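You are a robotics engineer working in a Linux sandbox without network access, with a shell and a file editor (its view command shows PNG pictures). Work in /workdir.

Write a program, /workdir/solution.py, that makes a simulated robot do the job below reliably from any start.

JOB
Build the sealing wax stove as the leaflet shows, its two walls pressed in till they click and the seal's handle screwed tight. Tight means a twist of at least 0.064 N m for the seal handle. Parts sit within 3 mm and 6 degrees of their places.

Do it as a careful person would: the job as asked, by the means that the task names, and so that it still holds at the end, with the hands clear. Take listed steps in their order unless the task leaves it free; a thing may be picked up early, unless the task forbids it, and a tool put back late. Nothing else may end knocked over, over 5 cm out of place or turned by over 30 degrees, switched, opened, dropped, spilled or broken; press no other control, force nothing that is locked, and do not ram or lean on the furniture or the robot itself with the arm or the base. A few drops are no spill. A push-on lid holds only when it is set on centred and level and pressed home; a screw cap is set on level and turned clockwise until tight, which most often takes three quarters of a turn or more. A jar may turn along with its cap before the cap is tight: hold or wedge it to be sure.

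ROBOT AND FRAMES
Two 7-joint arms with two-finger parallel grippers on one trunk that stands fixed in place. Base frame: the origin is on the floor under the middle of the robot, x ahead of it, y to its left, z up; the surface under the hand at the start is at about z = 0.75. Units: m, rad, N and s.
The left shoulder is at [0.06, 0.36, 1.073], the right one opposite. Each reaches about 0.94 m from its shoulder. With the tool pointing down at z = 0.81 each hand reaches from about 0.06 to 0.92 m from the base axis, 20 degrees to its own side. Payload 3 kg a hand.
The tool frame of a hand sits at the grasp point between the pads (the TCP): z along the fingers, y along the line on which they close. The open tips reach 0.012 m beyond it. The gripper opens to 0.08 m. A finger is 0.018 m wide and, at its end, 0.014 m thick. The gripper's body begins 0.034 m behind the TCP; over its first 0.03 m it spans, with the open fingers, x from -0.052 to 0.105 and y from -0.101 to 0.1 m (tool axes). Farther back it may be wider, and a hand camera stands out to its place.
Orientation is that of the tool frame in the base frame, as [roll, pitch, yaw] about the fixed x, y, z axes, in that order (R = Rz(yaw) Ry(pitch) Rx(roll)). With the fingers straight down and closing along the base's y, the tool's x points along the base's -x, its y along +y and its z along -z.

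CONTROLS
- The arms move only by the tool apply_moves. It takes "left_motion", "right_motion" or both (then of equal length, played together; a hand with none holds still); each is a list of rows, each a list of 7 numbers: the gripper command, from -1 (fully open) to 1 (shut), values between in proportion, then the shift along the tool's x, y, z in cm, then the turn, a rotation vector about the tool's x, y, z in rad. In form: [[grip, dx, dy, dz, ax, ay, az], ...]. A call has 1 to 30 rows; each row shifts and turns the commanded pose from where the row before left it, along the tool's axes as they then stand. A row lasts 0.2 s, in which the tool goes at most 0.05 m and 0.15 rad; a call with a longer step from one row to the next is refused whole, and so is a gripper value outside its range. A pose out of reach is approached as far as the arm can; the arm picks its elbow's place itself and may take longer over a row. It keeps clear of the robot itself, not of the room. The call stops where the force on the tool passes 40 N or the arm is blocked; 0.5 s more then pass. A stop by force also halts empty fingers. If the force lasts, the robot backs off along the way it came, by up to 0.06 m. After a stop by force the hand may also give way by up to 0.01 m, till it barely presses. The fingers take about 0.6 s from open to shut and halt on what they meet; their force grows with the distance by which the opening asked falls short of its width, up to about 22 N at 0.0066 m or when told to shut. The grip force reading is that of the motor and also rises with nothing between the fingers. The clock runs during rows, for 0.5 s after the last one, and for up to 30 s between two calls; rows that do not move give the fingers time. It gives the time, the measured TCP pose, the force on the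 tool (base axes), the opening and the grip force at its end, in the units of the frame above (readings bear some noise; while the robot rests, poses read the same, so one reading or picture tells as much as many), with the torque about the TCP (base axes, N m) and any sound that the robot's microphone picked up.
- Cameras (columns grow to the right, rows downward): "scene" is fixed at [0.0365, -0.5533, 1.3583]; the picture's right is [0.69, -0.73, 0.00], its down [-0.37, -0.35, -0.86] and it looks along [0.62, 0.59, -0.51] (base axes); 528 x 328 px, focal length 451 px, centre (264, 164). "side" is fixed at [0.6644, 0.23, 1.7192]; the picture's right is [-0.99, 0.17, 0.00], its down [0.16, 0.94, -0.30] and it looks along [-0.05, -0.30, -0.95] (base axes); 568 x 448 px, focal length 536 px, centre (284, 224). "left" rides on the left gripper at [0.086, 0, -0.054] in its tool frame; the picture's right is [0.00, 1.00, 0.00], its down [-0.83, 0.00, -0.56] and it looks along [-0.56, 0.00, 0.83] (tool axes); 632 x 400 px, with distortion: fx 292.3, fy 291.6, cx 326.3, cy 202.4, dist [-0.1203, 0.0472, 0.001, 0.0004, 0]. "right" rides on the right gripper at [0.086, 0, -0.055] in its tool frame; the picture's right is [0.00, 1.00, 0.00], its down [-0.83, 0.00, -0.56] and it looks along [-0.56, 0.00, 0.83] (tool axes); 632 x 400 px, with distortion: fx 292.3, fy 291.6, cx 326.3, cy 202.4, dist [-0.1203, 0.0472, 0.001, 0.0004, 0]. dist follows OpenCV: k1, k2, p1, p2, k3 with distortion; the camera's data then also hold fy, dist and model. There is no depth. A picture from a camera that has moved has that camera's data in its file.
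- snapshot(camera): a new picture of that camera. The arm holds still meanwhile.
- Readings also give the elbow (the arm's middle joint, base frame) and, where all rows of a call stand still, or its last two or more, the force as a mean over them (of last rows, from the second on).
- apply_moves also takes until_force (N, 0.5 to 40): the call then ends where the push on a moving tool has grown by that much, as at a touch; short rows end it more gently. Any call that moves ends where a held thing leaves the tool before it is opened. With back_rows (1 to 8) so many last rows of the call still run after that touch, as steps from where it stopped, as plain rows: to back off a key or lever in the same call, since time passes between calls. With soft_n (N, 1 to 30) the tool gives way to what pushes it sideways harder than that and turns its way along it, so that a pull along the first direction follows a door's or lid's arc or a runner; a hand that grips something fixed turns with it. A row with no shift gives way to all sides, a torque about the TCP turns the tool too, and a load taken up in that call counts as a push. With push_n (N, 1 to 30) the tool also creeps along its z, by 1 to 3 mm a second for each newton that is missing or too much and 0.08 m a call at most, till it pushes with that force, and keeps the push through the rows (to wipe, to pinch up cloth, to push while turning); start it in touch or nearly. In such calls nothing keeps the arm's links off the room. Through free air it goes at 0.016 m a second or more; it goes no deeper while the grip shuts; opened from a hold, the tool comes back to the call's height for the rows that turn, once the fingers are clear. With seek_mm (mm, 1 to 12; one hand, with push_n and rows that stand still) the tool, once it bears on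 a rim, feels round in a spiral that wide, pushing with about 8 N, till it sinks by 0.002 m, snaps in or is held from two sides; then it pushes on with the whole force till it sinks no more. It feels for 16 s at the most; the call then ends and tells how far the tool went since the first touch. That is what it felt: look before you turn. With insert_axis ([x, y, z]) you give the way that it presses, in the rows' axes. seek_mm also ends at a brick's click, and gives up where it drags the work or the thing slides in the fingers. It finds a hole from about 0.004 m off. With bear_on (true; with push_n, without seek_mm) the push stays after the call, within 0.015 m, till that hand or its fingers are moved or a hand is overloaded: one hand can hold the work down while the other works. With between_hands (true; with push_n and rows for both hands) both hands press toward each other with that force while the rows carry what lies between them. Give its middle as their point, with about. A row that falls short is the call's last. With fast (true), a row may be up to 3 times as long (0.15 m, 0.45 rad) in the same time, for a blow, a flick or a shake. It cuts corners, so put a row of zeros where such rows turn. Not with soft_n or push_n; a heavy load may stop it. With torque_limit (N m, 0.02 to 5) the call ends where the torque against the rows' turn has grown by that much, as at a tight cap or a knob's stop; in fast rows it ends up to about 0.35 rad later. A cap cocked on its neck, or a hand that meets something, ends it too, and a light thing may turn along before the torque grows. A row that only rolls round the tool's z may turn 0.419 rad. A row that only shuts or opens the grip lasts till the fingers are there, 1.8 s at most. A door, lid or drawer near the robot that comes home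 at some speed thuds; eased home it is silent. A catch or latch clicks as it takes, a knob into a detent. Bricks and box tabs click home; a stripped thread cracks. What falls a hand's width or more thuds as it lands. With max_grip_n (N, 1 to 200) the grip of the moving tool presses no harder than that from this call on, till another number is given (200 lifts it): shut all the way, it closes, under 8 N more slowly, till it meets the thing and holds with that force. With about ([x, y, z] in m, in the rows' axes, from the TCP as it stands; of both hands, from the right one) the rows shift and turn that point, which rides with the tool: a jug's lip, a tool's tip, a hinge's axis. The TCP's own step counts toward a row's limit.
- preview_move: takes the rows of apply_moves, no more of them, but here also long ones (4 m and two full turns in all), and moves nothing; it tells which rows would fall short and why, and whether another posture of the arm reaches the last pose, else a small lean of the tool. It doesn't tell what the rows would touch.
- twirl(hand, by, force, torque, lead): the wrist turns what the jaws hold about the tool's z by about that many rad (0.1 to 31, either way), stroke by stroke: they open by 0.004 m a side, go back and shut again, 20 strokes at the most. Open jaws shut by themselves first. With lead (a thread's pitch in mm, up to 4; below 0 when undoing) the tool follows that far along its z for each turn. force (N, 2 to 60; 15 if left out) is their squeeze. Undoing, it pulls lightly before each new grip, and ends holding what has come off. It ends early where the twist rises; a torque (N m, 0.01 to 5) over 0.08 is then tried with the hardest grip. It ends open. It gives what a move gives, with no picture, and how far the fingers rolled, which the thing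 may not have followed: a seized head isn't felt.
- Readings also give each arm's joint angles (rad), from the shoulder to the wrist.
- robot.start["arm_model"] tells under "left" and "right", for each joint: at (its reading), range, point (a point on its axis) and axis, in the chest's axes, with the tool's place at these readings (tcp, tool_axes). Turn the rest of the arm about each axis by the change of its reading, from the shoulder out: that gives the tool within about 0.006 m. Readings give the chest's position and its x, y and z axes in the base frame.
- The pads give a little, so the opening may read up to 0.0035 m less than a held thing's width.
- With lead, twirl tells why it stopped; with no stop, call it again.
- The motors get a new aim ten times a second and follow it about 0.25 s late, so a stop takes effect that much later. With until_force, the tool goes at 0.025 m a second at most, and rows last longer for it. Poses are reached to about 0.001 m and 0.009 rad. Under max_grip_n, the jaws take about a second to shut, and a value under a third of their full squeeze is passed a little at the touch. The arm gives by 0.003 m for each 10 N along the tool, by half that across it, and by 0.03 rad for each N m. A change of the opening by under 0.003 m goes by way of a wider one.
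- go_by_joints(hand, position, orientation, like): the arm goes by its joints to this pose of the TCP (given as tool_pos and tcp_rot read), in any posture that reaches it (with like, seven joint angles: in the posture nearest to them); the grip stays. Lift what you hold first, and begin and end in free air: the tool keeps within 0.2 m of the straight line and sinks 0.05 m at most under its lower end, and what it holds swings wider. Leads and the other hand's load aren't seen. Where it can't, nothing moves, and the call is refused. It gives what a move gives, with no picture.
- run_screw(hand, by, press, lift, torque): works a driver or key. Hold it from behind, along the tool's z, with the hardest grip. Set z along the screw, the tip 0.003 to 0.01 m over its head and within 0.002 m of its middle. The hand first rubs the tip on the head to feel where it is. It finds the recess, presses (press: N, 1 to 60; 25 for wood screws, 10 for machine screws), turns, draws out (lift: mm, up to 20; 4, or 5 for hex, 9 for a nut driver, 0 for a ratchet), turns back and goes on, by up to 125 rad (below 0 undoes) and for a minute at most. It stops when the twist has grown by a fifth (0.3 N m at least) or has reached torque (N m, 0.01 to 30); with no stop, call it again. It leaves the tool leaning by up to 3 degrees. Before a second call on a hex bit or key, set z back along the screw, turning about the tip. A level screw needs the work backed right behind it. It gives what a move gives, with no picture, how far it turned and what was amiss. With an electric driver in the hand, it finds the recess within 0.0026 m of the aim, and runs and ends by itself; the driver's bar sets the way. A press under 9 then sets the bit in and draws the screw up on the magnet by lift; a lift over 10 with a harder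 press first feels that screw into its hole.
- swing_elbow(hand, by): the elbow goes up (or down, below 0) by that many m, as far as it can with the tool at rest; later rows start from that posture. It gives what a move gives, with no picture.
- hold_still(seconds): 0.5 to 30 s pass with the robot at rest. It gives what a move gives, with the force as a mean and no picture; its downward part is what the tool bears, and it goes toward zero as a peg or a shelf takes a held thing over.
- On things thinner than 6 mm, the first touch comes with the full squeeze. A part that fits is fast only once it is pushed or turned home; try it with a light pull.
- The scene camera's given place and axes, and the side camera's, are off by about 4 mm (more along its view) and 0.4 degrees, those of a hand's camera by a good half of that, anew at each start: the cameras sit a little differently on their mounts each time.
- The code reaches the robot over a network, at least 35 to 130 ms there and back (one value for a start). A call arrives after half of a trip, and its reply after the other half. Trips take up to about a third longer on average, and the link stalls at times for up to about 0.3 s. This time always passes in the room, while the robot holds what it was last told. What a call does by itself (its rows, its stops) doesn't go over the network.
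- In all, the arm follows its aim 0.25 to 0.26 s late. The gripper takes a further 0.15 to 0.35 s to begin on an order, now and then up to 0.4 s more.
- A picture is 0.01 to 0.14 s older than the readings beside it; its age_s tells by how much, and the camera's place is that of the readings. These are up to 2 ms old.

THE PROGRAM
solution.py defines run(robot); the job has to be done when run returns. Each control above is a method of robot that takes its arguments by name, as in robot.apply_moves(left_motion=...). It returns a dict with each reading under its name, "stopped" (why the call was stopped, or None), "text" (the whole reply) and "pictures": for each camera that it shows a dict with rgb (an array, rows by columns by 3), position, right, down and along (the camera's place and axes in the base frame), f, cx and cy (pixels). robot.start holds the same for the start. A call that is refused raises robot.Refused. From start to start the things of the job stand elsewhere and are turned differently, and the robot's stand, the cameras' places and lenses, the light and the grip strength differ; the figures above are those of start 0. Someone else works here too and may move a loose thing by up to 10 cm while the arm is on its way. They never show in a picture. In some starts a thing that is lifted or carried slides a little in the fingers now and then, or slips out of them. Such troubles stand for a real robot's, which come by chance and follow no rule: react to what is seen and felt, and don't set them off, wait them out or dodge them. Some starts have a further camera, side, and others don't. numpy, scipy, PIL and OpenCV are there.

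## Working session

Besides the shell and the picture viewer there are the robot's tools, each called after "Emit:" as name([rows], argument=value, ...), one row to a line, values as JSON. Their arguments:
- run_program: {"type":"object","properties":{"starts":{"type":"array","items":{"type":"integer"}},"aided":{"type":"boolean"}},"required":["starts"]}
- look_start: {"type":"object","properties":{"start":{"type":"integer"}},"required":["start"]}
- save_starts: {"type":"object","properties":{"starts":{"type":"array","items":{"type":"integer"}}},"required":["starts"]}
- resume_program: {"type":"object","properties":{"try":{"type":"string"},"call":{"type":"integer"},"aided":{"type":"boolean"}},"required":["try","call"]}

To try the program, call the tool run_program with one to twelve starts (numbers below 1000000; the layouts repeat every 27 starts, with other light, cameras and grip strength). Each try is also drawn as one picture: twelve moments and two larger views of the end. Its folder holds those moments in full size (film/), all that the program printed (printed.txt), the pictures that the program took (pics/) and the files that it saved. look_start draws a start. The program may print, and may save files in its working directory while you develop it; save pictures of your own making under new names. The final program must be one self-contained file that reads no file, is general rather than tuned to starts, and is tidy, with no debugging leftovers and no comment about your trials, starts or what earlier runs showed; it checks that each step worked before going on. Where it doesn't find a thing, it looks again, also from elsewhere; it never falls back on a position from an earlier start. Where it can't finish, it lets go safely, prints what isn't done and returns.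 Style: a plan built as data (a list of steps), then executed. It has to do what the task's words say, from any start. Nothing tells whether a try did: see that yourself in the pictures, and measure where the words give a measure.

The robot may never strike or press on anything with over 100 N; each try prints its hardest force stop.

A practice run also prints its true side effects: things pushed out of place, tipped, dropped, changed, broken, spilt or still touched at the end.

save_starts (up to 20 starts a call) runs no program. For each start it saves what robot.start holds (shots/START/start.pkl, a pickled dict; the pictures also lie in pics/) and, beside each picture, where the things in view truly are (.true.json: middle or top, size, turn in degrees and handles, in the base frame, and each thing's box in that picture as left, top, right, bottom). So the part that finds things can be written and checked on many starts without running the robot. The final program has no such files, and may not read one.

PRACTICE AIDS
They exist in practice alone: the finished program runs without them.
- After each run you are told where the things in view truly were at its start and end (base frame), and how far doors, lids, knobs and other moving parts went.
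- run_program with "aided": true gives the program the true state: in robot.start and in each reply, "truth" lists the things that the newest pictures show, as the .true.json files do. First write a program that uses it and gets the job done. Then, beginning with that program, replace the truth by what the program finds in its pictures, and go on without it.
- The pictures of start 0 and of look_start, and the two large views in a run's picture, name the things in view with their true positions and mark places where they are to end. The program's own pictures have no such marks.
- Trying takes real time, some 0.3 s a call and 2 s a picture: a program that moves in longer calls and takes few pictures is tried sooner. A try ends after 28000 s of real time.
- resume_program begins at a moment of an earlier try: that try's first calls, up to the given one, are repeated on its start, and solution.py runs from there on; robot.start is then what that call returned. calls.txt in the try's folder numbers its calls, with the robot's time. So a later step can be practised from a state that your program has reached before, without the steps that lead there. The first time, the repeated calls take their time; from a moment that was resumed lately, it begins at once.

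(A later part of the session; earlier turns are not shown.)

```bash
cd /workdir && cat src/d_arm.py src/e_bench.py src/devtools.py
```

```text
from b_task import *  # dev


# ---------------------------------------------------------------------------- arms

CRUISE = TABLE_TOP + 0.098


class Listener:
    """Passes calls on to the robot and keeps the sounds that their replies tell of."""

    def __init__(self, robot):
        self.robot, self.start, self.sounds = robot, robot.start, []

    def __getattr__(self, control):
        def call(**arguments):
            try:
                reply = getattr(self.robot, control)(**arguments)
            except self.robot.Refused as refusal:
                raise Trouble(f"{control} was refused: {refusal}") from refusal
            for line in reply["text"].splitlines():
                if line.startswith("heard"):
                    self.sounds += re.findall(r"[a-z]+", line)[1:]
            return reply
        return call


class Arm:
    """One arm: its readings, its kinematics and its plain moves."""

    LEAST_BEND = 0.75
    LOWEST_WRIST = TABLE_TOP + 0.13

    def __init__(self, robot, side):
        self.robot, self.side = robot, side
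        self.outward = 1 if side == "left" else -1
        model = robot.start["arm_model"][side]
        chest = pose(robot.start["chest position"])
        chest[:3, :3] = np.transpose(robot.start["chest axes"])
        self.zero = np.array(model["at"])
        self.points = carry(chest, np.array(model["point"]))
        self.axes = unit(np.array(model["axis"]) @ chest[:3, :3].T)
        self.low, self.high = np.transpose(model["range"]) + [[0.12], [-0.12]]
        self.low[3] = self.LEAST_BEND
        self.opening = 0.08
        self.mount = np.eye(4)
        self.held = None
        self.barred = []
        self.note(robot.start)
        self.first_tool = self.tool

    def note(self, reply):
        self.reply = reply
        self.tool = pose(reply[self.side + "_tool_pos"])
        self.tool[:3, :3] = Rotation.from_euler("xyz", reply[self.side + "_tcp_rot"]).as_matrix()
        self.joints = np.array(reply[self.side + "_joint angles"])
        self.force = np.array(reply[self.side + "_force"])
        self.width = reply[self.side + "_gripper_width"]
        return reply

    def load(self, tool):
        """The held part, if there is one, as it would be with the tool at this pose."""
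        return [Body(self.held.shape, tool @ self.held.pose)] if self.held else []

    def hand_points(self, tool):
        return points_of(hand(tool, max(self.opening, self.width)) + self.load(tool))

    def raised(self, tool):
        """The pose, lifted till hand and load are above all loose things."""
        return shifted(tool, Z * max(0, CRUISE - self.hand_points(tool)[:, 2].min()))

    def forward(self, joints):
        """The tool's pose at these joint angles, and a point and the direction of each joint's axis."""
        chain, points, axes = np.eye(4), np.empty((7, 3)), np.empty((7, 3))
        for k, angle in enumerate(joints - self.zero):
            points[k], axes[k] = carry(chain, self.points[k]), chain[:3, :3] @ self.axes[k]
            link = pose(turn=self.axes[k] * angle)
            link[:3, 3] = self.points[k] - link[:3, :3] @ self.points[k]
            chain = chain @ link
        return chain @ self.first_tool, points, axes

    def posture(self, goal):
        """Elbow-up joint angles that reach the pose with some room to spare, or None."""
        reach = goal[:3, 3] - 0.2 * goal[:3, 2] - self.points[0]
        if length(reach) > 0.84 or any(is_near(goal, tool, 0.05, 30 * DEG) for tool in self.barred):
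            return None
        heading = -self.outward * math.atan2(reach[1], reach[0])
        joints = np.array([heading, 0.4, 0.0, 1.8, 0.0, 1.0, 0.0])
        roll = -self.outward * turn_of(inverse(self.forward(joints)[0]) @ goal)[2]
        joints[6] = (roll - self.low[6] + 0.4) % (2 * math.pi) + self.low[6] - 0.4
        for _ in range(40):
            joints = np.clip(joints, self.low, self.high)
            tool, points, axes = self.forward(joints)
            miss = np.r_[goal[:3, 3] - tool[:3, 3], turn_of(goal @ inverse(tool))]
            if length(miss) < 1e-3:
                return joints if points[5, 2] > self.LOWEST_WRIST else None
            jacobian = np.hstack([np.cross(axes, tool[:3, 3] - points), axes]).T
            spread = jacobian.T @ np.linalg.inv(jacobian @ jacobian.T + 1e-4 * np.eye(6))
            wish = -0.5 * joints * [0, 0, 1, 0, 0.3, 0, 0]
            step = spread @ (miss - jacobian @ wish) + wish
            joints = joints + step * min(1.0, 0.5 / length(step))
        return None

    def bearing(self, tool):
        """The tool's position, its lean, and its yaw as counted within the wrist's range."""
        lean = unit(np.cross(-Z, tool[:3, 2])) * angle_between(-Z, tool[:3, 2])
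        yaw = turn_of(pose(turn=-lean) @ tool @ DOWN)[2]
        reach = tool[:3, 3] - self.points[0]
        middle = math.atan2(reach[1], reach[0]) - self.outward * math.pi / 4
        return np.r_[tool[:3, 3], lean, middle + (yaw - middle + math.pi) % (2 * math.pi) - math.pi]

    def path(self, stations, pace=0.045):
        """One pose for each row on the way from here through the stations, with a halt at each."""
        poses = []
        for a, b in itertools.pairwise(map(self.bearing, [self.tool, *stations])):
            change = b - a
            count = math.ceil(max(length(change[:3]) / pace, (length(change[3:6]) + abs(change[6])) / 0.14))
            for at in np.linspace(a, b, count + 1)[1:]:
                poses.append(pose(at[:3], at[3:6]) @ pose(turn=Z * at[6]) @ DOWN)
            poses += poses[-1:] * (length(change) > 5 * MM)
        return poses

    def rows(self, poses, still=0):
        steps = [inverse(a) @ b for a, b in itertools.pairwise([self.tool, *poses])] + [np.eye(4)] * still
        return [[1 - self.opening / 0.04, *map(float, step[:3, 3] * 100), *map(float, turn_of(step))]
                for step in steps]

    def play(self, rows, **options):
        """Runs the rows and tells why they were stopped, if they were."""
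        for first in range(0, len(rows), 30):
            reply = self.note(self.robot.apply_moves(**{self.side + "_motion": rows[first:first + 30]}, **options))
            if reply["stopped"]:
                return reply["stopped"]
        return None

    def glide(self, goal, pace=0.02, **options):
        """Goes straight to a pose near by and tells why it was stopped, if it was."""
        return self.play(self.rows(self.path([goal], pace), still=1), **options)

    def settle(self, goal):
        """Corrects the pose till it is close to the goal."""
        for _ in range(4):
            if length((self.tool - goal)[:2, 3]) > 0.45 * MM or apart(self.tool, goal)[1] > 0.5 * DEG:
                self.glide(nudged(goal, 0.3 * (self.tool - goal)[:3, 3], (0, 0, 0)))

    def can_follow(self, poses):
        rows = self.rows(poses)[:30]
        return not rows or "short" not in self.robot.preview_move(**{self.side + "_motion": rows})["text"]

    def set_opening(self, opening, **options):
        self.opening = min(opening, 0.08)
        self.play(self.rows([], still=1), **options)
from c_search import *  # dev
from d_arm import *  # dev


# ---------------------------------------------------------------------------- moving about

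EYE = np.array([0.086, 0, -0.054])


class Bench:
    """What is known to stand on the table, and the ways in which the hands move over it."""

    def __init__(self, robot):
        self.robot = robot
        self.arms = [Arm(robot, "left"), Arm(robot, "right")]
        self.bodies = {"table": Body(TABLE, pose(Z * TABLE_TOP))}
        self.heading = 0.0

    def scene(self, *without):
        return [body for name, body in self.bodies.items() if name not in without]

    def nearest_arm(self, point):
        return min(self.arms, key=lambda arm: length(arm.points[0] - point))

    def gap(self, arm, tool):
        return clearance(arm.hand_points(tool), self.scene())

    def is_free(self, arm, poses, margin):
        points = arm.hand_points(np.eye(4))[::2]
        return all(clearance(carry(tool, points), self.scene()) > margin for tool in poses)

    def route(self, arm, goal):
        """A way to the goal, up, across and down, that is clear of all that is known, or None."""
        forward = pose(turn=Z * self.heading)[:3, 0]
        first, last = arm.raised(arm.tool), arm.raised(goal)
        margin = min(6 * MM, self.gap(arm, first) - MM)
        for rise, back in ((0, 0), (0.03, 0), (0.06, 0), (0.06, 0.06), (0.1, 0.12)):
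            detour = [shifted(end, Z * rise - forward * back) for end in (first, last)]
            if self.is_free(arm, arm.path([first, *detour, last], 0.02)[len(arm.path([first], 0.02)):], margin):
                return arm.path([first, *detour, last, goal])
        return None

    def travel(self, arm, goal):
        """Takes the hand to a pose in free air. One that it can't get to is barred from later plans."""
        for other in self.arms:
            if other is not arm:
                self.park(other)
        for attempt in range(3):
            if attempt == 1:
                arm.note(self.robot.swing_elbow(hand=arm.side, by=0.3))
            if attempt == 2:
                self.unwind(arm)
            poses = self.route(arm, goal)
            if poses is not None and (attempt == 2 or arm.can_follow(poses)):
                stopped = arm.play(arm.rows(poses, still=1))
                if stopped:
                    raise Trouble(f"the {arm.side} hand was {stopped}")
                if is_near(arm.tool, goal, 8 * MM, 3 * DEG):
                    return
        arm.barred.append(goal)
        raise Trouble(f"the {arm.side} hand does not get to its place")

    def rest_pose(self, arm):
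        return pose((0.34, arm.outward * 0.58, TABLE_TOP + 0.27)) @ DOWN

    def unwind(self, arm):
        """Brings the arm back to its plain posture, away from the work."""
        rest = self.rest_pose(arm)
        clear = shifted(arm.tool, (min(0, 0.45 - arm.tool[0, 3]), 0, max(0, rest[2, 3] - arm.tool[2, 3])))
        arm.play(arm.rows(arm.path([arm.raised(arm.tool), clear])))
        arm.note(self.robot.go_by_joints(
            hand=arm.side, position=rest[:3, 3].tolist(), like=arm.posture(rest).tolist(),
            orientation=Rotation.from_matrix(rest[:3, :3]).as_euler("xyz").tolist()))

    def park(self, arm):
        rest = self.rest_pose(arm)
        if apart(arm.tool, rest)[0] > 0.05:
            poses = self.route(arm, rest)
            if poses:
                arm.play(arm.rows(poses, still=1))
            if apart(arm.tool, rest)[0] > 0.05:
                self.unwind(arm)

    def vantage(self, arm, target, height=0.14, aside=0.0, turn=0.0):
        """A free pose in reach from which the hand's camera sees the target, or None."""
        offsets = (0.62, 0), (0.85, 0), (1.05, 8), (1.3, 18), (1.7, 28)
        for share, (back, pitch) in itertools.product((1, 0.5, 0), offsets):
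            tool = pose(target, Z * (self.heading + share * turn)) \
                @ pose((-back * height, aside, height), -Y * pitch * DEG) @ DOWN @ pose(-EYE)
            tool = arm.raised(tool)
            if self.gap(arm, tool) > 12 * MM and arm.posture(tool) is not None:
                return tool
        return None

    def snap(self, arm):
        return View(self.robot.snapshot(camera=arm.side)["pictures"][arm.side], arm)

    def look(self, arm, target, stands):
        """Pictures of the target from those of the stands (height, aside, turn) that can be reached."""
        views = []
        if not arm.held:
            arm.opening = 0.08
        for stand in stands:
            tool = self.vantage(arm, target, *stand)
            if tool is not None:
                self.travel(arm, tool)
                views.append(self.snap(arm))
        return views
"""practice-only helpers: logging, truth comparison, state saving"""
import math, time, pickle, os, numpy as np
DEG=math.pi/180
class G: robot=None; file=None; calls=0; clock=0; truth={}; snaps=0; quiet=False; views=[]; part=None
def log(*words):
    line=' '.join(map(str,words))
    if G.file: G.file.write('%6.1f c%d s%d %s\n'%(G.clock,G.calls,G.snaps,line)); G.file.flush()
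    elif not G.quiet: print(line)
def describe(b):
    P=getattr(b,'pose',b)
    return '(%.1f %.1f %.1f) T%.1f y%.1f'%(*(P[:3,3]*1000),math.acos(np.clip(P[2,2],-1,1))/DEG,math.atan2(P[1,0],P[0,0])/DEG)
NAMES={'tea light':'tea light','hob':'hob plate','pan':'melting pan','pot':'wax bead pot','seal head':'six-sided seal head','seal handle':'seal handle','first wall':'side wall','second wall':'side wall','slab':'stone slab'}
def check(name,body):
    ts=G.truth.get(NAMES[name])
    if ts:
        t=min(ts,key=lambda t:np.linalg.norm(body.middle-t['centre']))
        log('    TRUTH',name,'err',((body.middle-t['centre'])*1000).round(1),'tilt %.0f/%s yaw %.0f/%s'%(body.tilt/DEG,t['tilt'],math.atan2(body.pose[1,0],body.pose[0,0])/DEG,t['yaw']))
class Spy:
    def __init__(s,robot):
        s._r=robot; s.start=robot.start; prime(s); s.Refused=robot.Refused; G.file=open('log.txt','w'); G.clock=robot.start.get('clock',0); s.last={}
    def __getattr__(s,n):
        f=getattr(s._r,n)
        def call(**k):
            if G.clock>CONF.get('limit',1700): CONF['limit']=1e9; raise RuntimeError('practice time limit')
            r=f(**k); G.calls+=1; G.clock=r.get('clock',G.clock)
            if r.get('truth'):
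                new={}
                for t in r['truth']: new.setdefault(t['name'],[]).append(t)
                G.truth=new
            if n=='snapshot':
                G.snaps+=1; side=k['camera']
                if 'heard' in r['text']: log('   snapshot',[l for l in r['text'].splitlines() if l.startswith('heard')])
                pickle.dump(dict(picture=r['pictures'][side],truth=r.get('truth'),last=s.last,side=side),open('snap%03d.pkl'%G.snaps,'wb'))
            elif n!='preview_move':
                s.last={a:b for a,b in r.items() if a not in('pictures','truth')}
                heard=[l for l in r['text'].splitlines() if l.startswith('heard')]
                opts={a:b for a,b in k.items() if not a.endswith('_motion')}
                if heard or r['stopped'] or opts:
                    side=k.get('hand') or ('left' if 'left_motion' in k else 'right')
                    log('   >',n[:5],side[0],{a:(np.round(b,2).tolist() if isinstance(b,list) else b) for a,b in opts.items() if a!='hand'},heard or '',(r['stopped'] or '').split(';')[0].replace('stopped in ','').replace('the force on the tool changed by as much as was asked','touch').replace(' (right hand)','').replace(' (left hand)',''),'z%.1f'%(r[side+'_tool_pos'][2]*1000),'F',r[side+'_force'],'M',r[side+'_torque'],'w%.1f'%(r[side+'_gripper_width']*1000))
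                    if n in('twirl',): log('      ',' | '.join(l for l in r['text'].splitlines() if not l.startswith(('left_','right_','chest','clock')))[:600])
            elif 'short' in r['text']: log('   preview:',r['text'][:200].replace('\n',' '))
            return r
        return call
def keep(builder,tag):
    b=builder.bench
    state=dict(bodies={n:x.pose for n,x in b.bodies.items()},mounts=[a.mount for a in b.arms],seated=list(builder.lookout.seated),heading=b.heading,calls=G.calls,openings=[a.opening for a in b.arms],
               model=[(a.zero,a.points,a.axes,a.low,a.high,a.first_tool) for a in b.arms],held=builder.arm.held and builder.arm.held.pose,held_name=G.part,arm=b.arms.index(builder.arm))
    pickle.dump(state,open('state%03d.pkl'%G.calls,'wb')); log('STATE',tag,'call',G.calls,'cpu %.0f'%time.process_time())
import json
CONF=json.load(open('/workdir/dev/conf.json')) if os.path.exists('/workdir/dev/conf.json') else {}
G.stop=CONF.get('stop',False)
def prime(robot):
    """on a resumed try, fill robot.start with what Arm needs"""
    if 'arm_model' in robot.start and not CONF.get('resume'): return
    first=pickle.load(open('/workdir/shots/0/start.pkl','rb'))
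    robot.start=dict(robot.start); robot.start.setdefault('arm_model',first['arm_model'])
    for k in('chest position','chest axes'): robot.start.setdefault(k,first[k])
def restore(builder,g):
    if not CONF.get('resume'): return False
    st=pickle.load(open('/workdir/runs/%s/state%03d.pkl'%tuple(CONF['resume']),'rb')); b=builder.bench
    shapes=dict(table='TABLE',board='BOARD',rests='RESTS',rails='RAILS',slab='SLAB',leaflet='LEAFLET')
    shape=lambda n:g[shapes[n]] if n in shapes else g['KINDS'][n].shape
    for n,p in st['bodies'].items(): b.bodies[n]=g['Body'](shape(n),p)
    for a,m,o,k in zip(b.arms,st['mounts'],st['openings'],st['model']):
        a.mount,a.opening=m,o; a.zero,a.points,a.axes,a.low,a.high,a.first_tool=k
    builder.lookout.seated[:]=st['seated']; b.heading=st['heading']; G.calls=st['calls']; builder.arm=b.arms[st.get('arm',0)]
    if st['held'] is not None: builder.arm.held=g['Body'](shape(st['held_name']),st['held'])
    if CONF.get('hook'): exec(open(CONF['hook']).read(),dict(g,builder=builder,B=builder,bench=b,arm=builder.arm,robot=builder.robot))
    return True

RNG=np.random.default_rng(); USED=set()
def planned(kind,part):
    """conf: fumble / drop = {part or 'any': probability}; drawn once for each part"""
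    if (kind,part) in USED: return False
    USED.add((kind,part)); c=CONF.get(kind,{}); return RNG.uniform()<c.get(part,c.get('any',0))
def fumble(part,target):
    if not planned('fumble',part): return target
    a=RNG.uniform(0,6.3); t=target.copy(); t[:2,3]+=np.array([math.cos(a),math.sin(a)])*(0.008 if part=='pan' else 0.0035)
    log('FUMBLE',part,round(a/DEG)); return t
def drop(B,step,g):
    if not planned('drop',step.part): return False
    arm=B.arm; goal=arm.raised(arm.tool); slab=B.bodies['slab'].middle; share=RNG.uniform(0,1)**2
    goal[:2,3]+=share*(slab-goal[:3,3])[:2]; B.bench.travel(arm,goal)
    log('DROP',step.part,'share %.2f'%share); arm.set_opening(0.075); arm.set_opening(0); return True

def drop_low(B,step,rise):
    if rise!=10 or not planned('droplow',step.part): return
    arm=B.arm; goal=arm.tool.copy(); goal[:2,3]+=RNG.normal(size=2)*0.005; arm.glide(goal)
    log('DROP low',step.part); arm.set_opening(0.075); arm.set_opening(0); raise type(B).attempt.__globals__['Trouble']('dropped on purpose')
```

```bash
cd /workdir && cat src/f_lookout.py
```

```text
from e_bench import *  # dev


# ---------------------------------------------------------------------------- finding things

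SEARCH_ORDER = ("hob", "first wall", "second wall", "seal handle", "seal head", "pan", "pot", "tea light")
SURVEYS = (
    {"left": ((-0.2, -0.02), (-0.06, -0.02)), "right": ((0.36, -0.02), (0.2, -0.02), (0.05, -0.02))},
    {"left": ((-0.27, 0.05), (-0.1, -0.09)), "right": ((0.44, 0.05), (0.28, -0.09), (0.12, 0.05))},
    {"left": ((-0.27, -0.09), (-0.1, 0.05)), "right": ((0.44, -0.09), (0.28, 0.05), (0.12, -0.09))},
)
NEAR_AREA, WIDE_AREA = ((-0.29, 0.45), (-0.17, 0.135)), ((-0.38, 0.55), (-0.2, 0.24))
RACKS = {HOB: [(-205, -55, 8)], WALL: [(-174, 56, 0), (-234, 56, 0)]}
CLOSE_STANDS = ((0.14, 0.07, 0), (0.14, -0.07, 0))
OTHER_STANDS = ((0.17, 0, 50 * DEG), (0.17, 0, -50 * DEG))
WIDE_STANDS = ((0.27, 0.06, 0), (0.27, -0.06, 0))


def sits(name, body, seat):
    """Tells whether the body is at the seat, in one of the ways round that it fits there."""
    shift, turn = body.middle - carry(seat, body.shape.middle), turn_of(inverse(seat) @ body.pose)[2]
    period = 2 * math.pi / KINDS[name].symmetry
    return length(shift[:2]) < 2.5 * MM and abs(shift[2]) < 2 * MM and body.tilt < 6 * DEG \
        and (period < 20 * DEG or abs(math.remainder(turn, period)) < 4 * DEG)


class Lookout:
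    """Finds the things of the job and keeps the bench's knowledge of them up to date."""

    def __init__(self, bench):
        self.bench, self.bodies = bench, bench.bodies
        self.seated = []
        self.surveys = itertools.cycle(SURVEYS)

    def survey(self):
        """Pictures of the whole work place, each time from other places."""
        targets, views = next(self.surveys), []
        for arm in self.bench.arms:
            for x, y in targets[arm.side]:
                views += self.bench.look(arm, carry(self.bodies["board"].pose, np.array([x, y, 0])), [(0.25, 0, 0)])
        return views

    def find_board(self, views):
        middle = Body(BOARD, pose((0.6, 0, BOARD_TOP), -Z * math.pi / 2))
        finder = Finder(BOARD, views, self.bench.scene(), 800)
        board = finder.sweep(middle, 0.1 * FLAT + 0.5 * YAW, 0.03 * FLAT + 0.1 * YAW, edges=0)[0]
        board = refine(board, views, self.bench.scene(), 0.02 * FLAT + 0.03 * YAW, (10, 6, 4, 3))
        evidence, size = finder.colour_fit(views, board.middle[None], board.pose[None, :3, :3])
        if evidence[0] < 0.3 * size[0]:
            return False
        self.set_board(board.pose if board.pose[0, 1] > 0 else board.pose @ spins(2)[1])
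        return True

    def set_board(self, place):
        self.bodies.update(board=Body(BOARD, place), rests=Body(RESTS, place), rails=Body(RAILS, place))
        self.bench.heading = math.atan2(place[1, 1], place[0, 1])

    def find_leaflet(self, views):
        """The leaflet leans back behind the board."""
        board = self.bodies["board"].pose
        behind = Body(LEAFLET_FOOT, board @ pose((0, 0.14, TABLE_TOP - BOARD_TOP), -X * 25 * DEG))
        scene, spread = self.bench.scene("leaflet"), (0.02, 0.006, 0, 0, 0, 0.02)
        face = Finder(LEAFLET_FOOT, views, scene, 600).sweep(behind, (0.08, 0.012, 0, 0, 0, 0.04), spread, board[:3, :3])[0]
        self.bodies["leaflet"] = Body(LEAFLET, refine(face, views, scene, spread, (4, 3, 2), board[:3, :3]).pose)

    def move_slab(self, slab):
        """Takes note of the slab's place; the parts in it go along."""
        for name in self.seated:
            self.bodies[name] = Body(KINDS[name].shape, slab.pose @ inverse(self.bodies["slab"].pose) @ self.bodies[name].pose)
        self.bodies["slab"] = slab

    def find_slab(self, views):
        scene = self.bench.scene("slab", *self.seated)
        middle = Body(SLAB, shifted(self.bodies["board"].pose, Z * (SLAB_TOP - BOARD_TOP)))
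        finder = Finder(SLAB, views, scene, 600)
        slab = finder.sweep(middle, (0.1, 0.05, 0, 0, 0, 3), 0.02 * FLAT + 0.2 * YAW, middle.pose[:3, :3], edges=0)[0]
        views = finder.nearest_views(slab.middle)
        if not views:
            return False
        slabs = [refine(Body(SLAB, slab.pose @ way), views, scene, 0.01 * FLAT + 0.05 * YAW, (8, 5, 3, 2, 1.5))
                 for way in spins(2)]
        shares = [support(slab, views, scene) for slab in slabs]
        log("slab support", np.round(shares, 2))  # dev
        if max(shares) > 0.3:
            self.move_slab(slabs[np.argmax(shares)])
        return max(shares) > 0.3

    def calibrate(self, arm):
        """Finds how the hand's camera sits on its mount, by seeing the slab from several sides."""
        slab, turn = self.bodies["slab"].pose, arm.outward * 55 * DEG
        views = self.bench.look(arm, slab[:3, 3], [(0.17, 0, -turn), (0.13, 0, 0), (0.19, 0, turn)])

        def model(numbers, view):
            return inverse(view.given @ pose(numbers[3:6], numbers[6:])) @ slab @ pose((*numbers[:2], 0), Z * numbers[2])

        if len(views) > 1:
            numbers = align(SLAB, views, self.bench.scene("slab"), model,
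                            [0.01, 0.01, 0.05, 0.003, 0.003, 0.004, 0.006, 0.006, 0.006], (10, 8, 6, 4, 3, 2, 1.5, 1.5))
            arm.mount = pose(numbers[3:6], numbers[6:])
            self.move_slab(Body(SLAB, slab @ pose((*numbers[:2], 0), Z * numbers[2])))
            log("mount", arm.side, (numbers * 1000).round(1), [round(support(self.bodies["slab"], [v], self.bench.scene("slab")), 2) for v in views])  # dev
        return views, all(support(self.bodies["slab"], [view], self.bench.scene("slab")) > 0.3 for view in views)

    def guesses(self, name):
        """Where the part was last seen, and the racks on the board that are made for it."""
        shape, board = KINDS[name].shape, self.bodies["board"].pose
        racks = [Body(shape, board @ pose(np.array(place) * MM)) for place in RACKS.get(shape, ())]
        free = [rack for rack in racks if all(length(rack.middle - body.middle) > 0.02
                                              for body in self.bench.scene(name) if body.shape is shape)]
        return [self.bodies[name], *free] if name in self.bodies else free

    def candidates(self, name, views, area, tilts, enough):
        """What in these pictures may be the part, each with its merit, best first."""
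        finder, found = Finder(KINDS[name].shape, views, self.bench.scene(name)), []
        board, slab = self.bodies["board"].pose, self.bodies["slab"].pose
        searches = [finder.search(grid(shifted(board, Z * 12 * MM), *area), tilts)]
        if finder.shape is LIGHT:
            searches.append(finder.comb(grid(slab, (-0.087, 0.1), (-0.03, 0.04), 0.03)))
        if set(WALLS) <= set(self.seated):
            searches.append(finder.search(grid(shifted(slab, Z * 55 * MM), (-0.095, 0.01), (-0.035, 0.035)), tilts))
        for body, merit in itertools.chain(map(finder.confirm, self.guesses(name)), *searches):
            log("  candidate", name, round(merit, 2), body and describe(body))  # dev
            if merit > LIKELY / 2:
                found.append((body, merit))
            if merit > enough:
                break
        return sorted(found, key=lambda each: -each[1])

    def best_candidate(self, name, views):
        return next(iter(self.candidates(name, views, WIDE_AREA, KINDS[name].tilts, SURE)), (None, 0.0))

    def locate(self, name, arm=None):
        """Sees the part from close by, after a search if it is not where it was. Gives the pictures."""
        leads, searches = self.guesses(name)[:1], 0
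        for _ in range(10):
            if not leads:
                if searches == len(SURVEYS):
                    break
                searches += 1
                leads = [body for body, _ in self.candidates(name, self.survey(), WIDE_AREA, KINDS[name].tilts, SURE)]
                continue
            lead = self.bodies[name] = leads.pop(0)
            looker = arm if arm and self.bench.vantage(arm, lead.middle) is not None else self.bench.nearest_arm(lead.middle)
            views = self.bench.look(looker, lead.middle, CLOSE_STANDS)
            body, merit = self.best_candidate(name, views)
            if merit < SURE:
                views += self.bench.look(looker, (body if merit > LIKELY else lead).middle, OTHER_STANDS)
                body, merit = self.best_candidate(name, views)
            del self.bodies[name]
            if merit > LIKELY and length(body.middle - lead.middle) < 0.035:
                self.bodies[name] = body
                check(name, body)  # dev
                return views
            if merit > LIKELY:
                leads.insert(0, body)
        raise Missing(f"the {name} is not to be seen")

    def still_there(self, name, view):
        """Tells whether the picture shows the part where it was last seen."""
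        body, scene = self.bodies[name], self.bench.scene(name)
        seen = refine(body, [view], scene, 2 * MM * FLAT, (4, 3, 2))
        share = max(support(seen, [view], scene), Finder(body.shape, [view], scene).merit(seen))
        log("  still there", name, round(share, 2), ((seen.middle - body.middle) * 1000).round(1))  # dev
        return share > 0.27 and length(seen.middle - body.middle) < 3 * MM

    def track_slab(self, views):
        """Fits the slab anew to the pictures, with the walls once these stand in it.
        Tells whether it is still about where it was."""
        shape, walls = (WALLED_SLAB, WALLS) if set(WALLS) <= set(self.seated) else (SLAB, ())
        scene = self.bench.scene("slab", *walls) + [body for view in views for body in view.arm.load(view.tool)]
        slab = refine(Body(shape, self.bodies["slab"].pose), views, scene, 2 * MM * FLAT + 0.02 * YAW, (6, 4, 3, 2, 1.5))
        share = support(slab, views, scene)
        log("  slab", round(share, 2), describe(slab))  # dev
        if share > 0.3:
            self.move_slab(Body(SLAB, slab.pose))
        return share > 0.3

    def follow_slab(self, arm):
        """Finds the slab after it has been moved."""
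        for attempt in range(1 + len(SURVEYS)):
            views = self.survey() if attempt else self.bench.look(arm, self.bodies["slab"].middle, WIDE_STANDS)
            if self.find_slab(views):
                if self.track_slab(self.bench.look(arm, self.bodies["slab"].middle, CLOSE_STANDS)):
                    return
        raise Trouble("the slab is not to be seen")

    def in_seat(self, step, views):
        """The part as the pictures show it in or on its seat, and whether it sits there as it should."""
        seat, scene = self.bodies[step.part], self.bench.scene(step.part)
        finder, depth = Finder(seat.shape, views, scene), step.depth * MM
        perched = Body(seat.shape, shifted(seat.pose, Z * 0.6 * depth))
        guesses = [seat, *finder.sweep(perched, (2.5 * MM, 2.5 * MM, depth / 2, 0.06, 0.06, 0.03), 0.4 * FREE_SPREAD, colours=0.3)]
        if seat.shape is PAN:
            guesses.append(finder.spin(seat, views))
        seen = max((refine(guess, views, scene, FREE_SPREAD * 0.5, (4, 3, 2, 1.5)) for guess in guesses),
                   key=lambda body: support(body, views, scene))
        log("VERIFY", step.part, "share %.2f" % support(seen, views, scene), ((seen.middle - seat.middle) * 1000).round(1), (turn_of(inverse(seat.pose) @ seen.pose) / DEG).round(1))  # dev
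        check(step.part, seat)  # dev
        return seen, support(seen, views, scene) > 0.35 and sits(step.part, seen, seat.pose)

    def track_on_stud(self, name, seat, view):
        """Fits the part to a picture at all heights over its seat; tells whether it shows there."""
        scene, spread = self.bench.scene(name), FREE_SPREAD * (0.2, 0.2, 0.5, 0.2, 0.2, 0)
        bodies = [refine(Body(KINDS[name].shape, shifted(seat, Z * height * MM)), [view], scene, spread, (3, 2, 1.5))
                  for height in range(0, 10, 2)]
        shares = [support(body, [view], scene) for body in bodies]
        self.bodies[name] = bodies[np.argmax(shares)]
        log("  on stud", np.round(shares, 2), describe(self.bodies[name]), "gap %.1f" % ((self.bodies[name].pose - seat)[2, 3] * 1000))  # dev
        return max(shares) > 0.3

    def track_load(self, view):
        """Fits the held part anew to a picture of its hand's camera; tells whether it shows there."""
        expected, axes = view.arm.load(view.tool)[0], view.tool[:3, :3]
        spread = np.array([1.5 * MM, MM, 1.5 * MM, 0.03, 0.06, 0.06])
        slid = Finder(expected.shape, [view], self.bench.scene("slab")).sweep(
            expected, (4 * MM, 0, 5 * MM, 0, 0.2, 0.05), spread * (2, 0.5, 2, 0.5, 2, 1), axes, colours=0.3)
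        bodies = [refine(body, [view], [], spread, (4, 3, 2, 1.5), axes) for body in (expected, *slid[:2])]
        shares = [support(body, [view], []) - 0.15 * (body is not bodies[0]) for body in bodies]
        best = bodies[np.argmax(shares)]
        log("  load", np.round(shares, 2), "moved", (axes.T @ (best.middle - expected.middle) * 1000).round(1), (axes.T @ turn_of(best.pose @ inverse(expected.pose)) / DEG).round(1))  # dev
        check(devtools.G.part, best)  # dev
        if max(shares) > 0.25:
            view.arm.held = Body(best.shape, inverse(view.tool) @ best.pose)
        return max(shares) > 0.25

    def take_stock(self):
        """Finds board, slab, leaflet and parts, and calibrates the hands' cameras."""
        arms = {arm.side: arm for arm in self.bench.arms}
        views = [View(picture, arms.get(camera)) for camera, picture in self.bench.robot.start["pictures"].items()]
        if not self.find_board(views):
            for arm in self.bench.arms:
                self.bench.travel(arm, pose((0.45, arm.outward * 0.22, TABLE_TOP + 0.35)) @ DOWN)
                views.append(self.bench.snap(arm))
            if not self.find_board(views):
                raise Trouble("the project board is not to be seen")
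        for _ in SURVEYS:
            views = self.survey()
            self.find_leaflet(views)
            if self.find_slab(views):
                more, calibrated = zip(*map(self.calibrate, self.bench.arms[::-1]))
                if all(calibrated):
                    break
        else:
            raise Trouble("the slab is not to be seen")
        views += sum(more, [])
        self.set_board(refine(self.bodies["board"], views, self.bench.scene("board"), 5 * MM * FLAT + 0.02 * YAW, (6, 4, 3)).pose)
        log("board", describe(self.bodies["board"]))  # dev
        self.find_leaflet(views)
        log("leaflet", describe(self.bodies["leaflet"]))  # dev
        doubtful = []
        for name in SEARCH_ORDER:
            for body, merit in self.candidates(name, views, NEAR_AREA, KINDS[name].tilts[:1], SURE - 0.06)[:1]:
                self.bodies[name] = body
                check(name, body)  # dev
                if merit > SURE - 0.06:
                    break
            else:
                doubtful.append(name)
        for name in doubtful:
            with contextlib.suppress(Trouble):
                self.locate(name)
```

```bash
cd /workdir && cat src/g_planner.py
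```

```text
from f_lookout import *  # dev


# ---------------------------------------------------------------------------- choosing grasps

RELEASE = 7 * MM
MOST_LEAN = 68 * DEG
LOW_GROUND = (TABLE, BOARD, RESTS)
TIPS = np.array([(9, 0, 12), (-9, 0, 12)]) * MM


@dataclass
class Hold:
    """A way to move a part: the tool's pose in the part's frame, and the part's pose at the end,
    which is its seat if the way is direct."""
    cost: float
    grasp: np.ndarray
    width: float
    target: np.ndarray
    direct: bool = False
    arm: Arm = None
    opening: float = 0.0


def squared(shortfall):
    return np.maximum(shortfall, 0) ** 2


def lean_of(tools):
    return np.arccos(np.clip(-tools[..., 2, 2], -1, 1))


def grasps_by(grip):
    """All grasps by one grip: tool poses in the part's frame, widths, costs and families.
    Those of one family differ only in where the pads touch the part."""
    axis, height = np.linspace(grip.low, grip.high, 24)[:, None] * Z * MM, grip.high - grip.low
    grasps, costs, pitches = [], [], []
    for pitch, aside in itertools.product(range(-180, 180, 10), {-grip.play, 0, grip.play}):
        band = axis + X * aside * MM
        for x, z in itertools.product((-4, 0, 4), range(-21, 8)):
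            grasp = pose(band.mean(0), Y * pitch * DEG) @ DOWN @ pose((x * MM, 0, z * MM))
            on_pad = carry(inverse(grasp), band) / MM
            on_pad = on_pad[(abs(on_pad[:, 0]) < 8) & (on_pad[:, 2] > -8) & (on_pad[:, 2] < 11.5)]
            bite = len(on_pad) / len(band) * height / min(height, 9)
            if bite > 0.4 and carry(grasp, TIPS)[:, 2].min() > grip.shoulder * MM:
                grasps.append(grasp)
                costs.append(grip.handicap + 2.5 * bool(aside) + 3 * squared(1 - bite)
                             + (on_pad[:, 0].mean() / 10) ** 2 + ((on_pad[:, 2].mean() - 3) / 14) ** 2)
                pitches.append(pitch + np.sign(aside))
    bearings = np.add.outer((0, 180), grip.bearings).ravel()
    turned = np.array([pose(turn=Z * bearing * DEG) for bearing in bearings])[:, None] @ np.array(grasps)
    return (turned.reshape(-1, 4, 4), np.full(turned.size // 16, grip.width * MM), np.tile(costs, len(bearings)),
            np.add.outer(bearings * 1e3 + grip.width * 1e7, pitches).ravel())


@functools.cache
def grasps_of(kind):
    return [np.concatenate(column) for column in zip(*map(grasps_by, kind.grips))]


def hand_corners(opening):
    """The corners of the hand, and how far each should keep from the ground."""
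    bodies = hand(np.eye(4), opening)
    corners = [np.vstack([carry(body.pose, solid.corners[:, ::len(solid.outline) // 4].reshape(-1, 3))
                          for solid in body.shape.solids]) for body in bodies]
    return np.vstack(corners), np.repeat([6 * MM, 1.8 * MM, 1.8 * MM], list(map(len, corners)))


class Planner:
    """Chooses arm and grasp so that the hand is free and in reach both where it picks a part up
    and where it puts it down."""

    def __init__(self, bench):
        self.bench = bench

    def grazing(self, tools, widths, height_at):
        """What it costs for each of the tool poses to come as near to a surface as it does."""
        costs = np.where(lean_of(tools) < MOST_LEAN, 0, math.inf)
        for width in np.unique(widths):
            chosen = (costs == 0) & (widths == width)
            corners, margins = hand_corners(width + 10 * MM)
            points = spread_out(tools[chosen, :3, :3], corners, tools[chosen, :3, 3])
            lack = (margins - points[..., 2] + height_at(points)).max(1)
            costs[chosen] = np.where(lack < 1.4 * MM, squared(lack / (0.5 * MM)), math.inf)
        return costs

    def usable_grasps(self, name):
        """The part's grasps that stay above the ground where it lies."""
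        grasps, widths, costs, families = grasps_of(KINDS[name])
        tools = self.bench.bodies[name].pose @ grasps
        costs = costs + self.awkwardness(tools) + (tools[:, 2, 1] / 0.25) ** 2
        costs += self.grazing(tools, widths, lambda points: ground(points, self.bench.scene(name)))
        return [column[costs < math.inf] for column in (grasps, widths, costs, families)]

    def awkwardness(self, tools):
        """Upright hands are best, with the camera on the robot's side."""
        ahead = tools[..., :2, 1] @ (-math.sin(self.bench.heading), math.cos(self.bench.heading))
        lean = lean_of(tools) / (40 * DEG)
        return lean + lean ** 2 + (np.arccos(np.clip(ahead, -1, 1)) / (130 * DEG)) ** 3

    def to_seat(self, step, seat, arms):
        """The best way to move the part straight to its seat, or None."""
        grasps, widths, costs, families = self.usable_grasps(step.part)
        rim, board = -0.02 if step.part == "hob" else (step.depth - step.slide) * MM, BOARD_TOP - seat[2, 3]
        costs += self.grazing(grasps, widths, lambda points: np.where(dot(points, points) < 0.06 ** 2, rim, board))
        if step.fastening == "screw":
            costs[np.hypot(grasps[:, 0, 3], grasps[:, 1, 3]) + lean_of(grasps) > 1e-3] = math.inf
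        targets = seat @ np.array(spins(KINDS[step.part].symmetry))
        holds = [Hold(costs[k] + extra, grasps[k], widths[k], target, True) for k in best_of(families, costs)
                 for target, extra in zip(targets, self.awkwardness(targets @ grasps[k]))]
        return self.choose(step.part, holds, arms, ("slab", step.host), step.slide * MM)

    def roominess(self, places, *ignored):
        """How far each place is from the nearest thing, as seen from above."""
        things = points_of(self.bench.scene("table", "board", *ignored))[::4]
        return np.array([np.hypot(*(things - place)[:, :2].T).min() for place in places])

    def spare_spots(self):
        """A few places on the board with much room round them."""
        board = self.bench.bodies["board"].pose
        places = grid(board, (-0.24, 0.25), (-0.075, 0.08), 0.01).reshape(-1, 3)
        gaps, middle = self.roominess(places), carry(board, np.array([0.05, -0.05, 0]))
        spots = []
        for k in np.argsort(0.12 * np.linalg.norm(places - middle, axis=1) - np.minimum(gaps, 0.08)):
            if gaps[k] > 0.03 and len(spots) < 4 and all(length(places[k] - spot) > 0.07 for spot in spots):
                spots.append(places[k])
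        return spots

    def to_spare_spot(self, name, seat, arms):
        """The best way to put the part down on the board so that it is easier to take, or None.
        It should stand turned as in its seat, or else lie with room for a leaning hand at its top end."""
        kind = KINDS[name]
        grasps, widths, costs, families = self.usable_grasps(name)
        places = np.array([[pose(spot, Z * self.bench.heading) @ spin for spin in spins(12)] for spot in self.spare_spots()])
        places = places.reshape(-1, 12, 4, 4)
        leaning = places @ pose(Z * 15 * MM, Y * 40 * DEG) @ DOWN
        outlooks = np.array([min(30, *(self.effort(arm, tool, 0.04, name) for arm in self.bench.arms))
                             for tool in leaning.reshape(-1, 4, 4)]).reshape(-1, 12)
        places, holds = places.reshape(-1, 4, 4), []
        for pitch in range(-60, 61, 10):
            tool = pose(turn=Y * pitch * DEG) @ DOWN
            parts = tool @ inverse(grasps)
            heights = -spread_out(parts[:, :3, :3], kind.shape.points[::3], parts[:, :3, 3])[..., 2].min(1)
            tools = tool + heights[:, None, None] * (pose(Z) - pose())
            tilts = np.degrees(np.arccos(np.clip(parts[:, 2, 2], -1, 1)))
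            grazing = self.grazing(tools, widths, lambda points: 0)
            for rest in kind.tilts:
                total = costs + grazing + ((tilts - rest) / 15) ** 2 + rest / 5
                total[abs(tilts - rest) > (4 if rest else kind.slack + 4) + 10 * (0 < rest < 180)] = math.inf
                for k in best_of(families, total)[:30]:
                    targets = places @ tools[k] @ inverse(grasps[k])
                    if rest:
                        extras = np.roll(outlooks, 6 * (parts[k, 0, 2] < 0), 1).ravel()
                    else:
                        yaws = np.arctan2(targets[:, 1, 0], targets[:, 0, 0]) - math.atan2(seat[1, 0], seat[0, 0])
                        extras = (1 - np.cos(yaws * kind.symmetry)) / kind.symmetry ** 2
                    extras = total[k] + extras + self.awkwardness(places @ tools[k]) + 0.01 * np.arange(len(places))
                    holds += [Hold(cost, grasps[k], widths[k], target) for cost, target in zip(extras, targets)]
        return self.choose(name, holds, arms)

    def to_shove(self, name):
        """The arm, and the poses between which its shut fingers push the part to where it has more room."""
        part, board, options = self.bench.bodies[name], self.bench.bodies["board"].pose, []
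        points, things = points_of([part]), self.bench.scene(name, "table")
        for way, stroke in itertools.product(spins(16), (0.05, 0.03)):
            ahead = way[:3, 0]
            track = [Body(part.shape, shifted(part.pose, Z * 3 * MM + ahead * stroke * share)) for share in (0.3, 0.6, 0.9)]
            if room(track, things) < min(0, room([part], things)) or carry(inverse(board), track[-1].middle)[1] < -0.13:
                continue
            cost = squared((0.08 - self.roominess([track[-1].middle], name)[0]) / 0.015) - 30 * stroke
            for spin, lean in itertools.product(spins(2), (0, 30 * DEG)):
                tool = pose(part.middle, board[:3, 0] * lean) @ way @ spin @ DOWN
                tips = points_of(fingers(tool, 0))
                tips = tips[tips[:, 2] < tips[:, 2].min() + np.ptp(points[:, 2]) + 2 * MM]
                start = ahead * ((points @ ahead).min() - (tips @ ahead).max() - 4 * MM)
                swept = tips + start + np.linspace(0, stroke, 5)[:, None, None] * ahead
                start[2] = (ground(swept, things) - tips[:, 2]).max() + 1.5 * MM
                if tips[:, 2].min() + start[2] < points[:, 2].max() - 2 * MM:
                    tools = [shifted(tool, start + ahead * stroke * share) for share in (0, 0.5, 1)]
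                    options += [(cost + sum(self.effort(arm, tool, 0, name) for tool in tools) / 3, arm, *tools[::2])
                                for arm in self.bench.arms]
        return cheapest(options)

    def effort(self, arm, tool, opening, *ignored):
        """What it costs to have this hand at this pose."""
        cost = self.awkwardness(tool) + self.crowding(tool, opening, *ignored)
        return cost + self.strain(arm, tool) if cost < math.inf else cost

    def way_down(self, arm, target):
        """Where on the board the held part can be put, tilted as it would be at the target."""
        level = pose(-target[:3, 3]) @ target
        level = shifted(level, -Z * points_of([Body(arm.held.shape, level)])[:, 2].min())
        targets = [pose(spot) @ spin @ level for spot in self.spare_spots() for spin in spins(8)]
        return cheapest((self.effort(arm, target @ inverse(arm.held.pose), arm.width + RELEASE), target)
                        for target in targets)[0]

    def to_press(self, name):
        """The arm, and the pose in which its shut fingers touch the top of a wall."""
        top = self.bench.bodies[name].pose @ pose(Z * 58 * MM)
        tools = [top @ spin @ pose(turn=X * lean * DEG) @ DOWN @ pose(-Z * 12 * MM)
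                 for spin in spins(4) for lean in (0, 15, -15)]
        return cheapest((self.effort(arm, tool, 0, name, "hob"), arm, tool) for tool in tools for arm in self.bench.arms)

    def crowding(self, tool, opening, *hosts):
        """What it costs to have the hand here, among the things. The fingers may come close to the hosts."""
        bodies = hand(tool, opening)
        gap = room(bodies, [body for body in self.bench.scene(*hosts) if body.shape not in LOW_GROUND])
        if "slab" in hosts:
            gap = min(gap, room(bodies[:1], [self.bench.bodies["slab"]]))
        return squared((11 * MM - gap) / (5 * MM)) if gap > 2 * MM else math.inf

    def strain(self, arm, tool):
        """What it costs the arm to come down to this pose."""
        postures = [arm.posture(tool)]
        if postures[0] is None or arm.posture(arm.raised(shifted(tool, Z * 0.05))) is None:
            return math.inf
        joints = postures[0]
        return squared((1.25 - joints[3]) / 0.35) + squared((0.55 - abs(joints[5])) / 0.2) \
            + squared((abs(joints[6]) - 2.2) / 0.4) + squared((0.02 - arm.outward * tool[1, 3]) / 0.25)

    def picking(self, name, hold):
        """What it costs to take the part so, and the opening to do it with."""
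        part = self.bench.bodies[name]
        tool = part.pose @ hold.grasp
        if room(hand(tool, hold.width), [part]) < -1.5 * MM:
            return math.inf, 0.0
        ways = [(self.crowding(tool, hold.width + extra, name) + handicap, hold.width + extra)
                for extra, handicap in ((16 * MM, 0), (9 * MM, 0.7))
                if all(room(hand(shifted(tool, Z * rise * MM), hold.width + extra), [part]) > MM for rise in (0, 15))]
        return min(ways, default=(math.inf, 0.0))

    def choose(self, name, holds, arms, hosts=(), drop=0.0):
        """The hold that costs least when crowding and strain are counted in, or None.
        The part is let go by the drop above its target."""
        known, best = {}, Hold(math.inf, None, 0, None)

        def once(label, tool, work):
            key = label, (tool.round(4) + 0.0).tobytes()
            if key not in known:
                known[key] = work()
            return known[key]

        for hold in sorted(holds, key=lambda hold: hold.cost):
            if hold.cost > best.cost - 0.05:
                break
            first, last = self.bench.bodies[name].pose @ hold.grasp, shifted(hold.target, Z * drop) @ hold.grasp
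            extra, opening = once("pick", first, lambda: self.picking(name, hold))
            for arm in arms:
                total = hold.cost + extra
                for label, tool, work in (
                        (arm.side, first, lambda: self.strain(arm, first)),
                        ("put", last, lambda: self.crowding(last, hold.width + RELEASE, name, *hosts)),
                        (arm.side, last, lambda: self.strain(arm, last))):
                    if total < best.cost:
                        total += once(label, tool, work)
                if total < best.cost:
                    best = Hold(total, hold.grasp, hold.width, hold.target, hold.direct, arm, opening)
        return best if best.arm else None


def best_of(families, costs):
    """The index of the cheapest possible member of each family, cheapest first."""
    order = np.argsort(costs)[:np.count_nonzero(costs < math.inf)]
    return order[np.sort(np.unique(families[order], return_index=True)[1])]


def cheapest(options):
    """Of tuples that begin with a cost, the rest of the one that costs least."""
    best = min(options, key=lambda option: option[0], default=(math.inf,))
    if best[0] == math.inf:
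        raise Trouble("there is no room for the hand")
    return best[1:]
```

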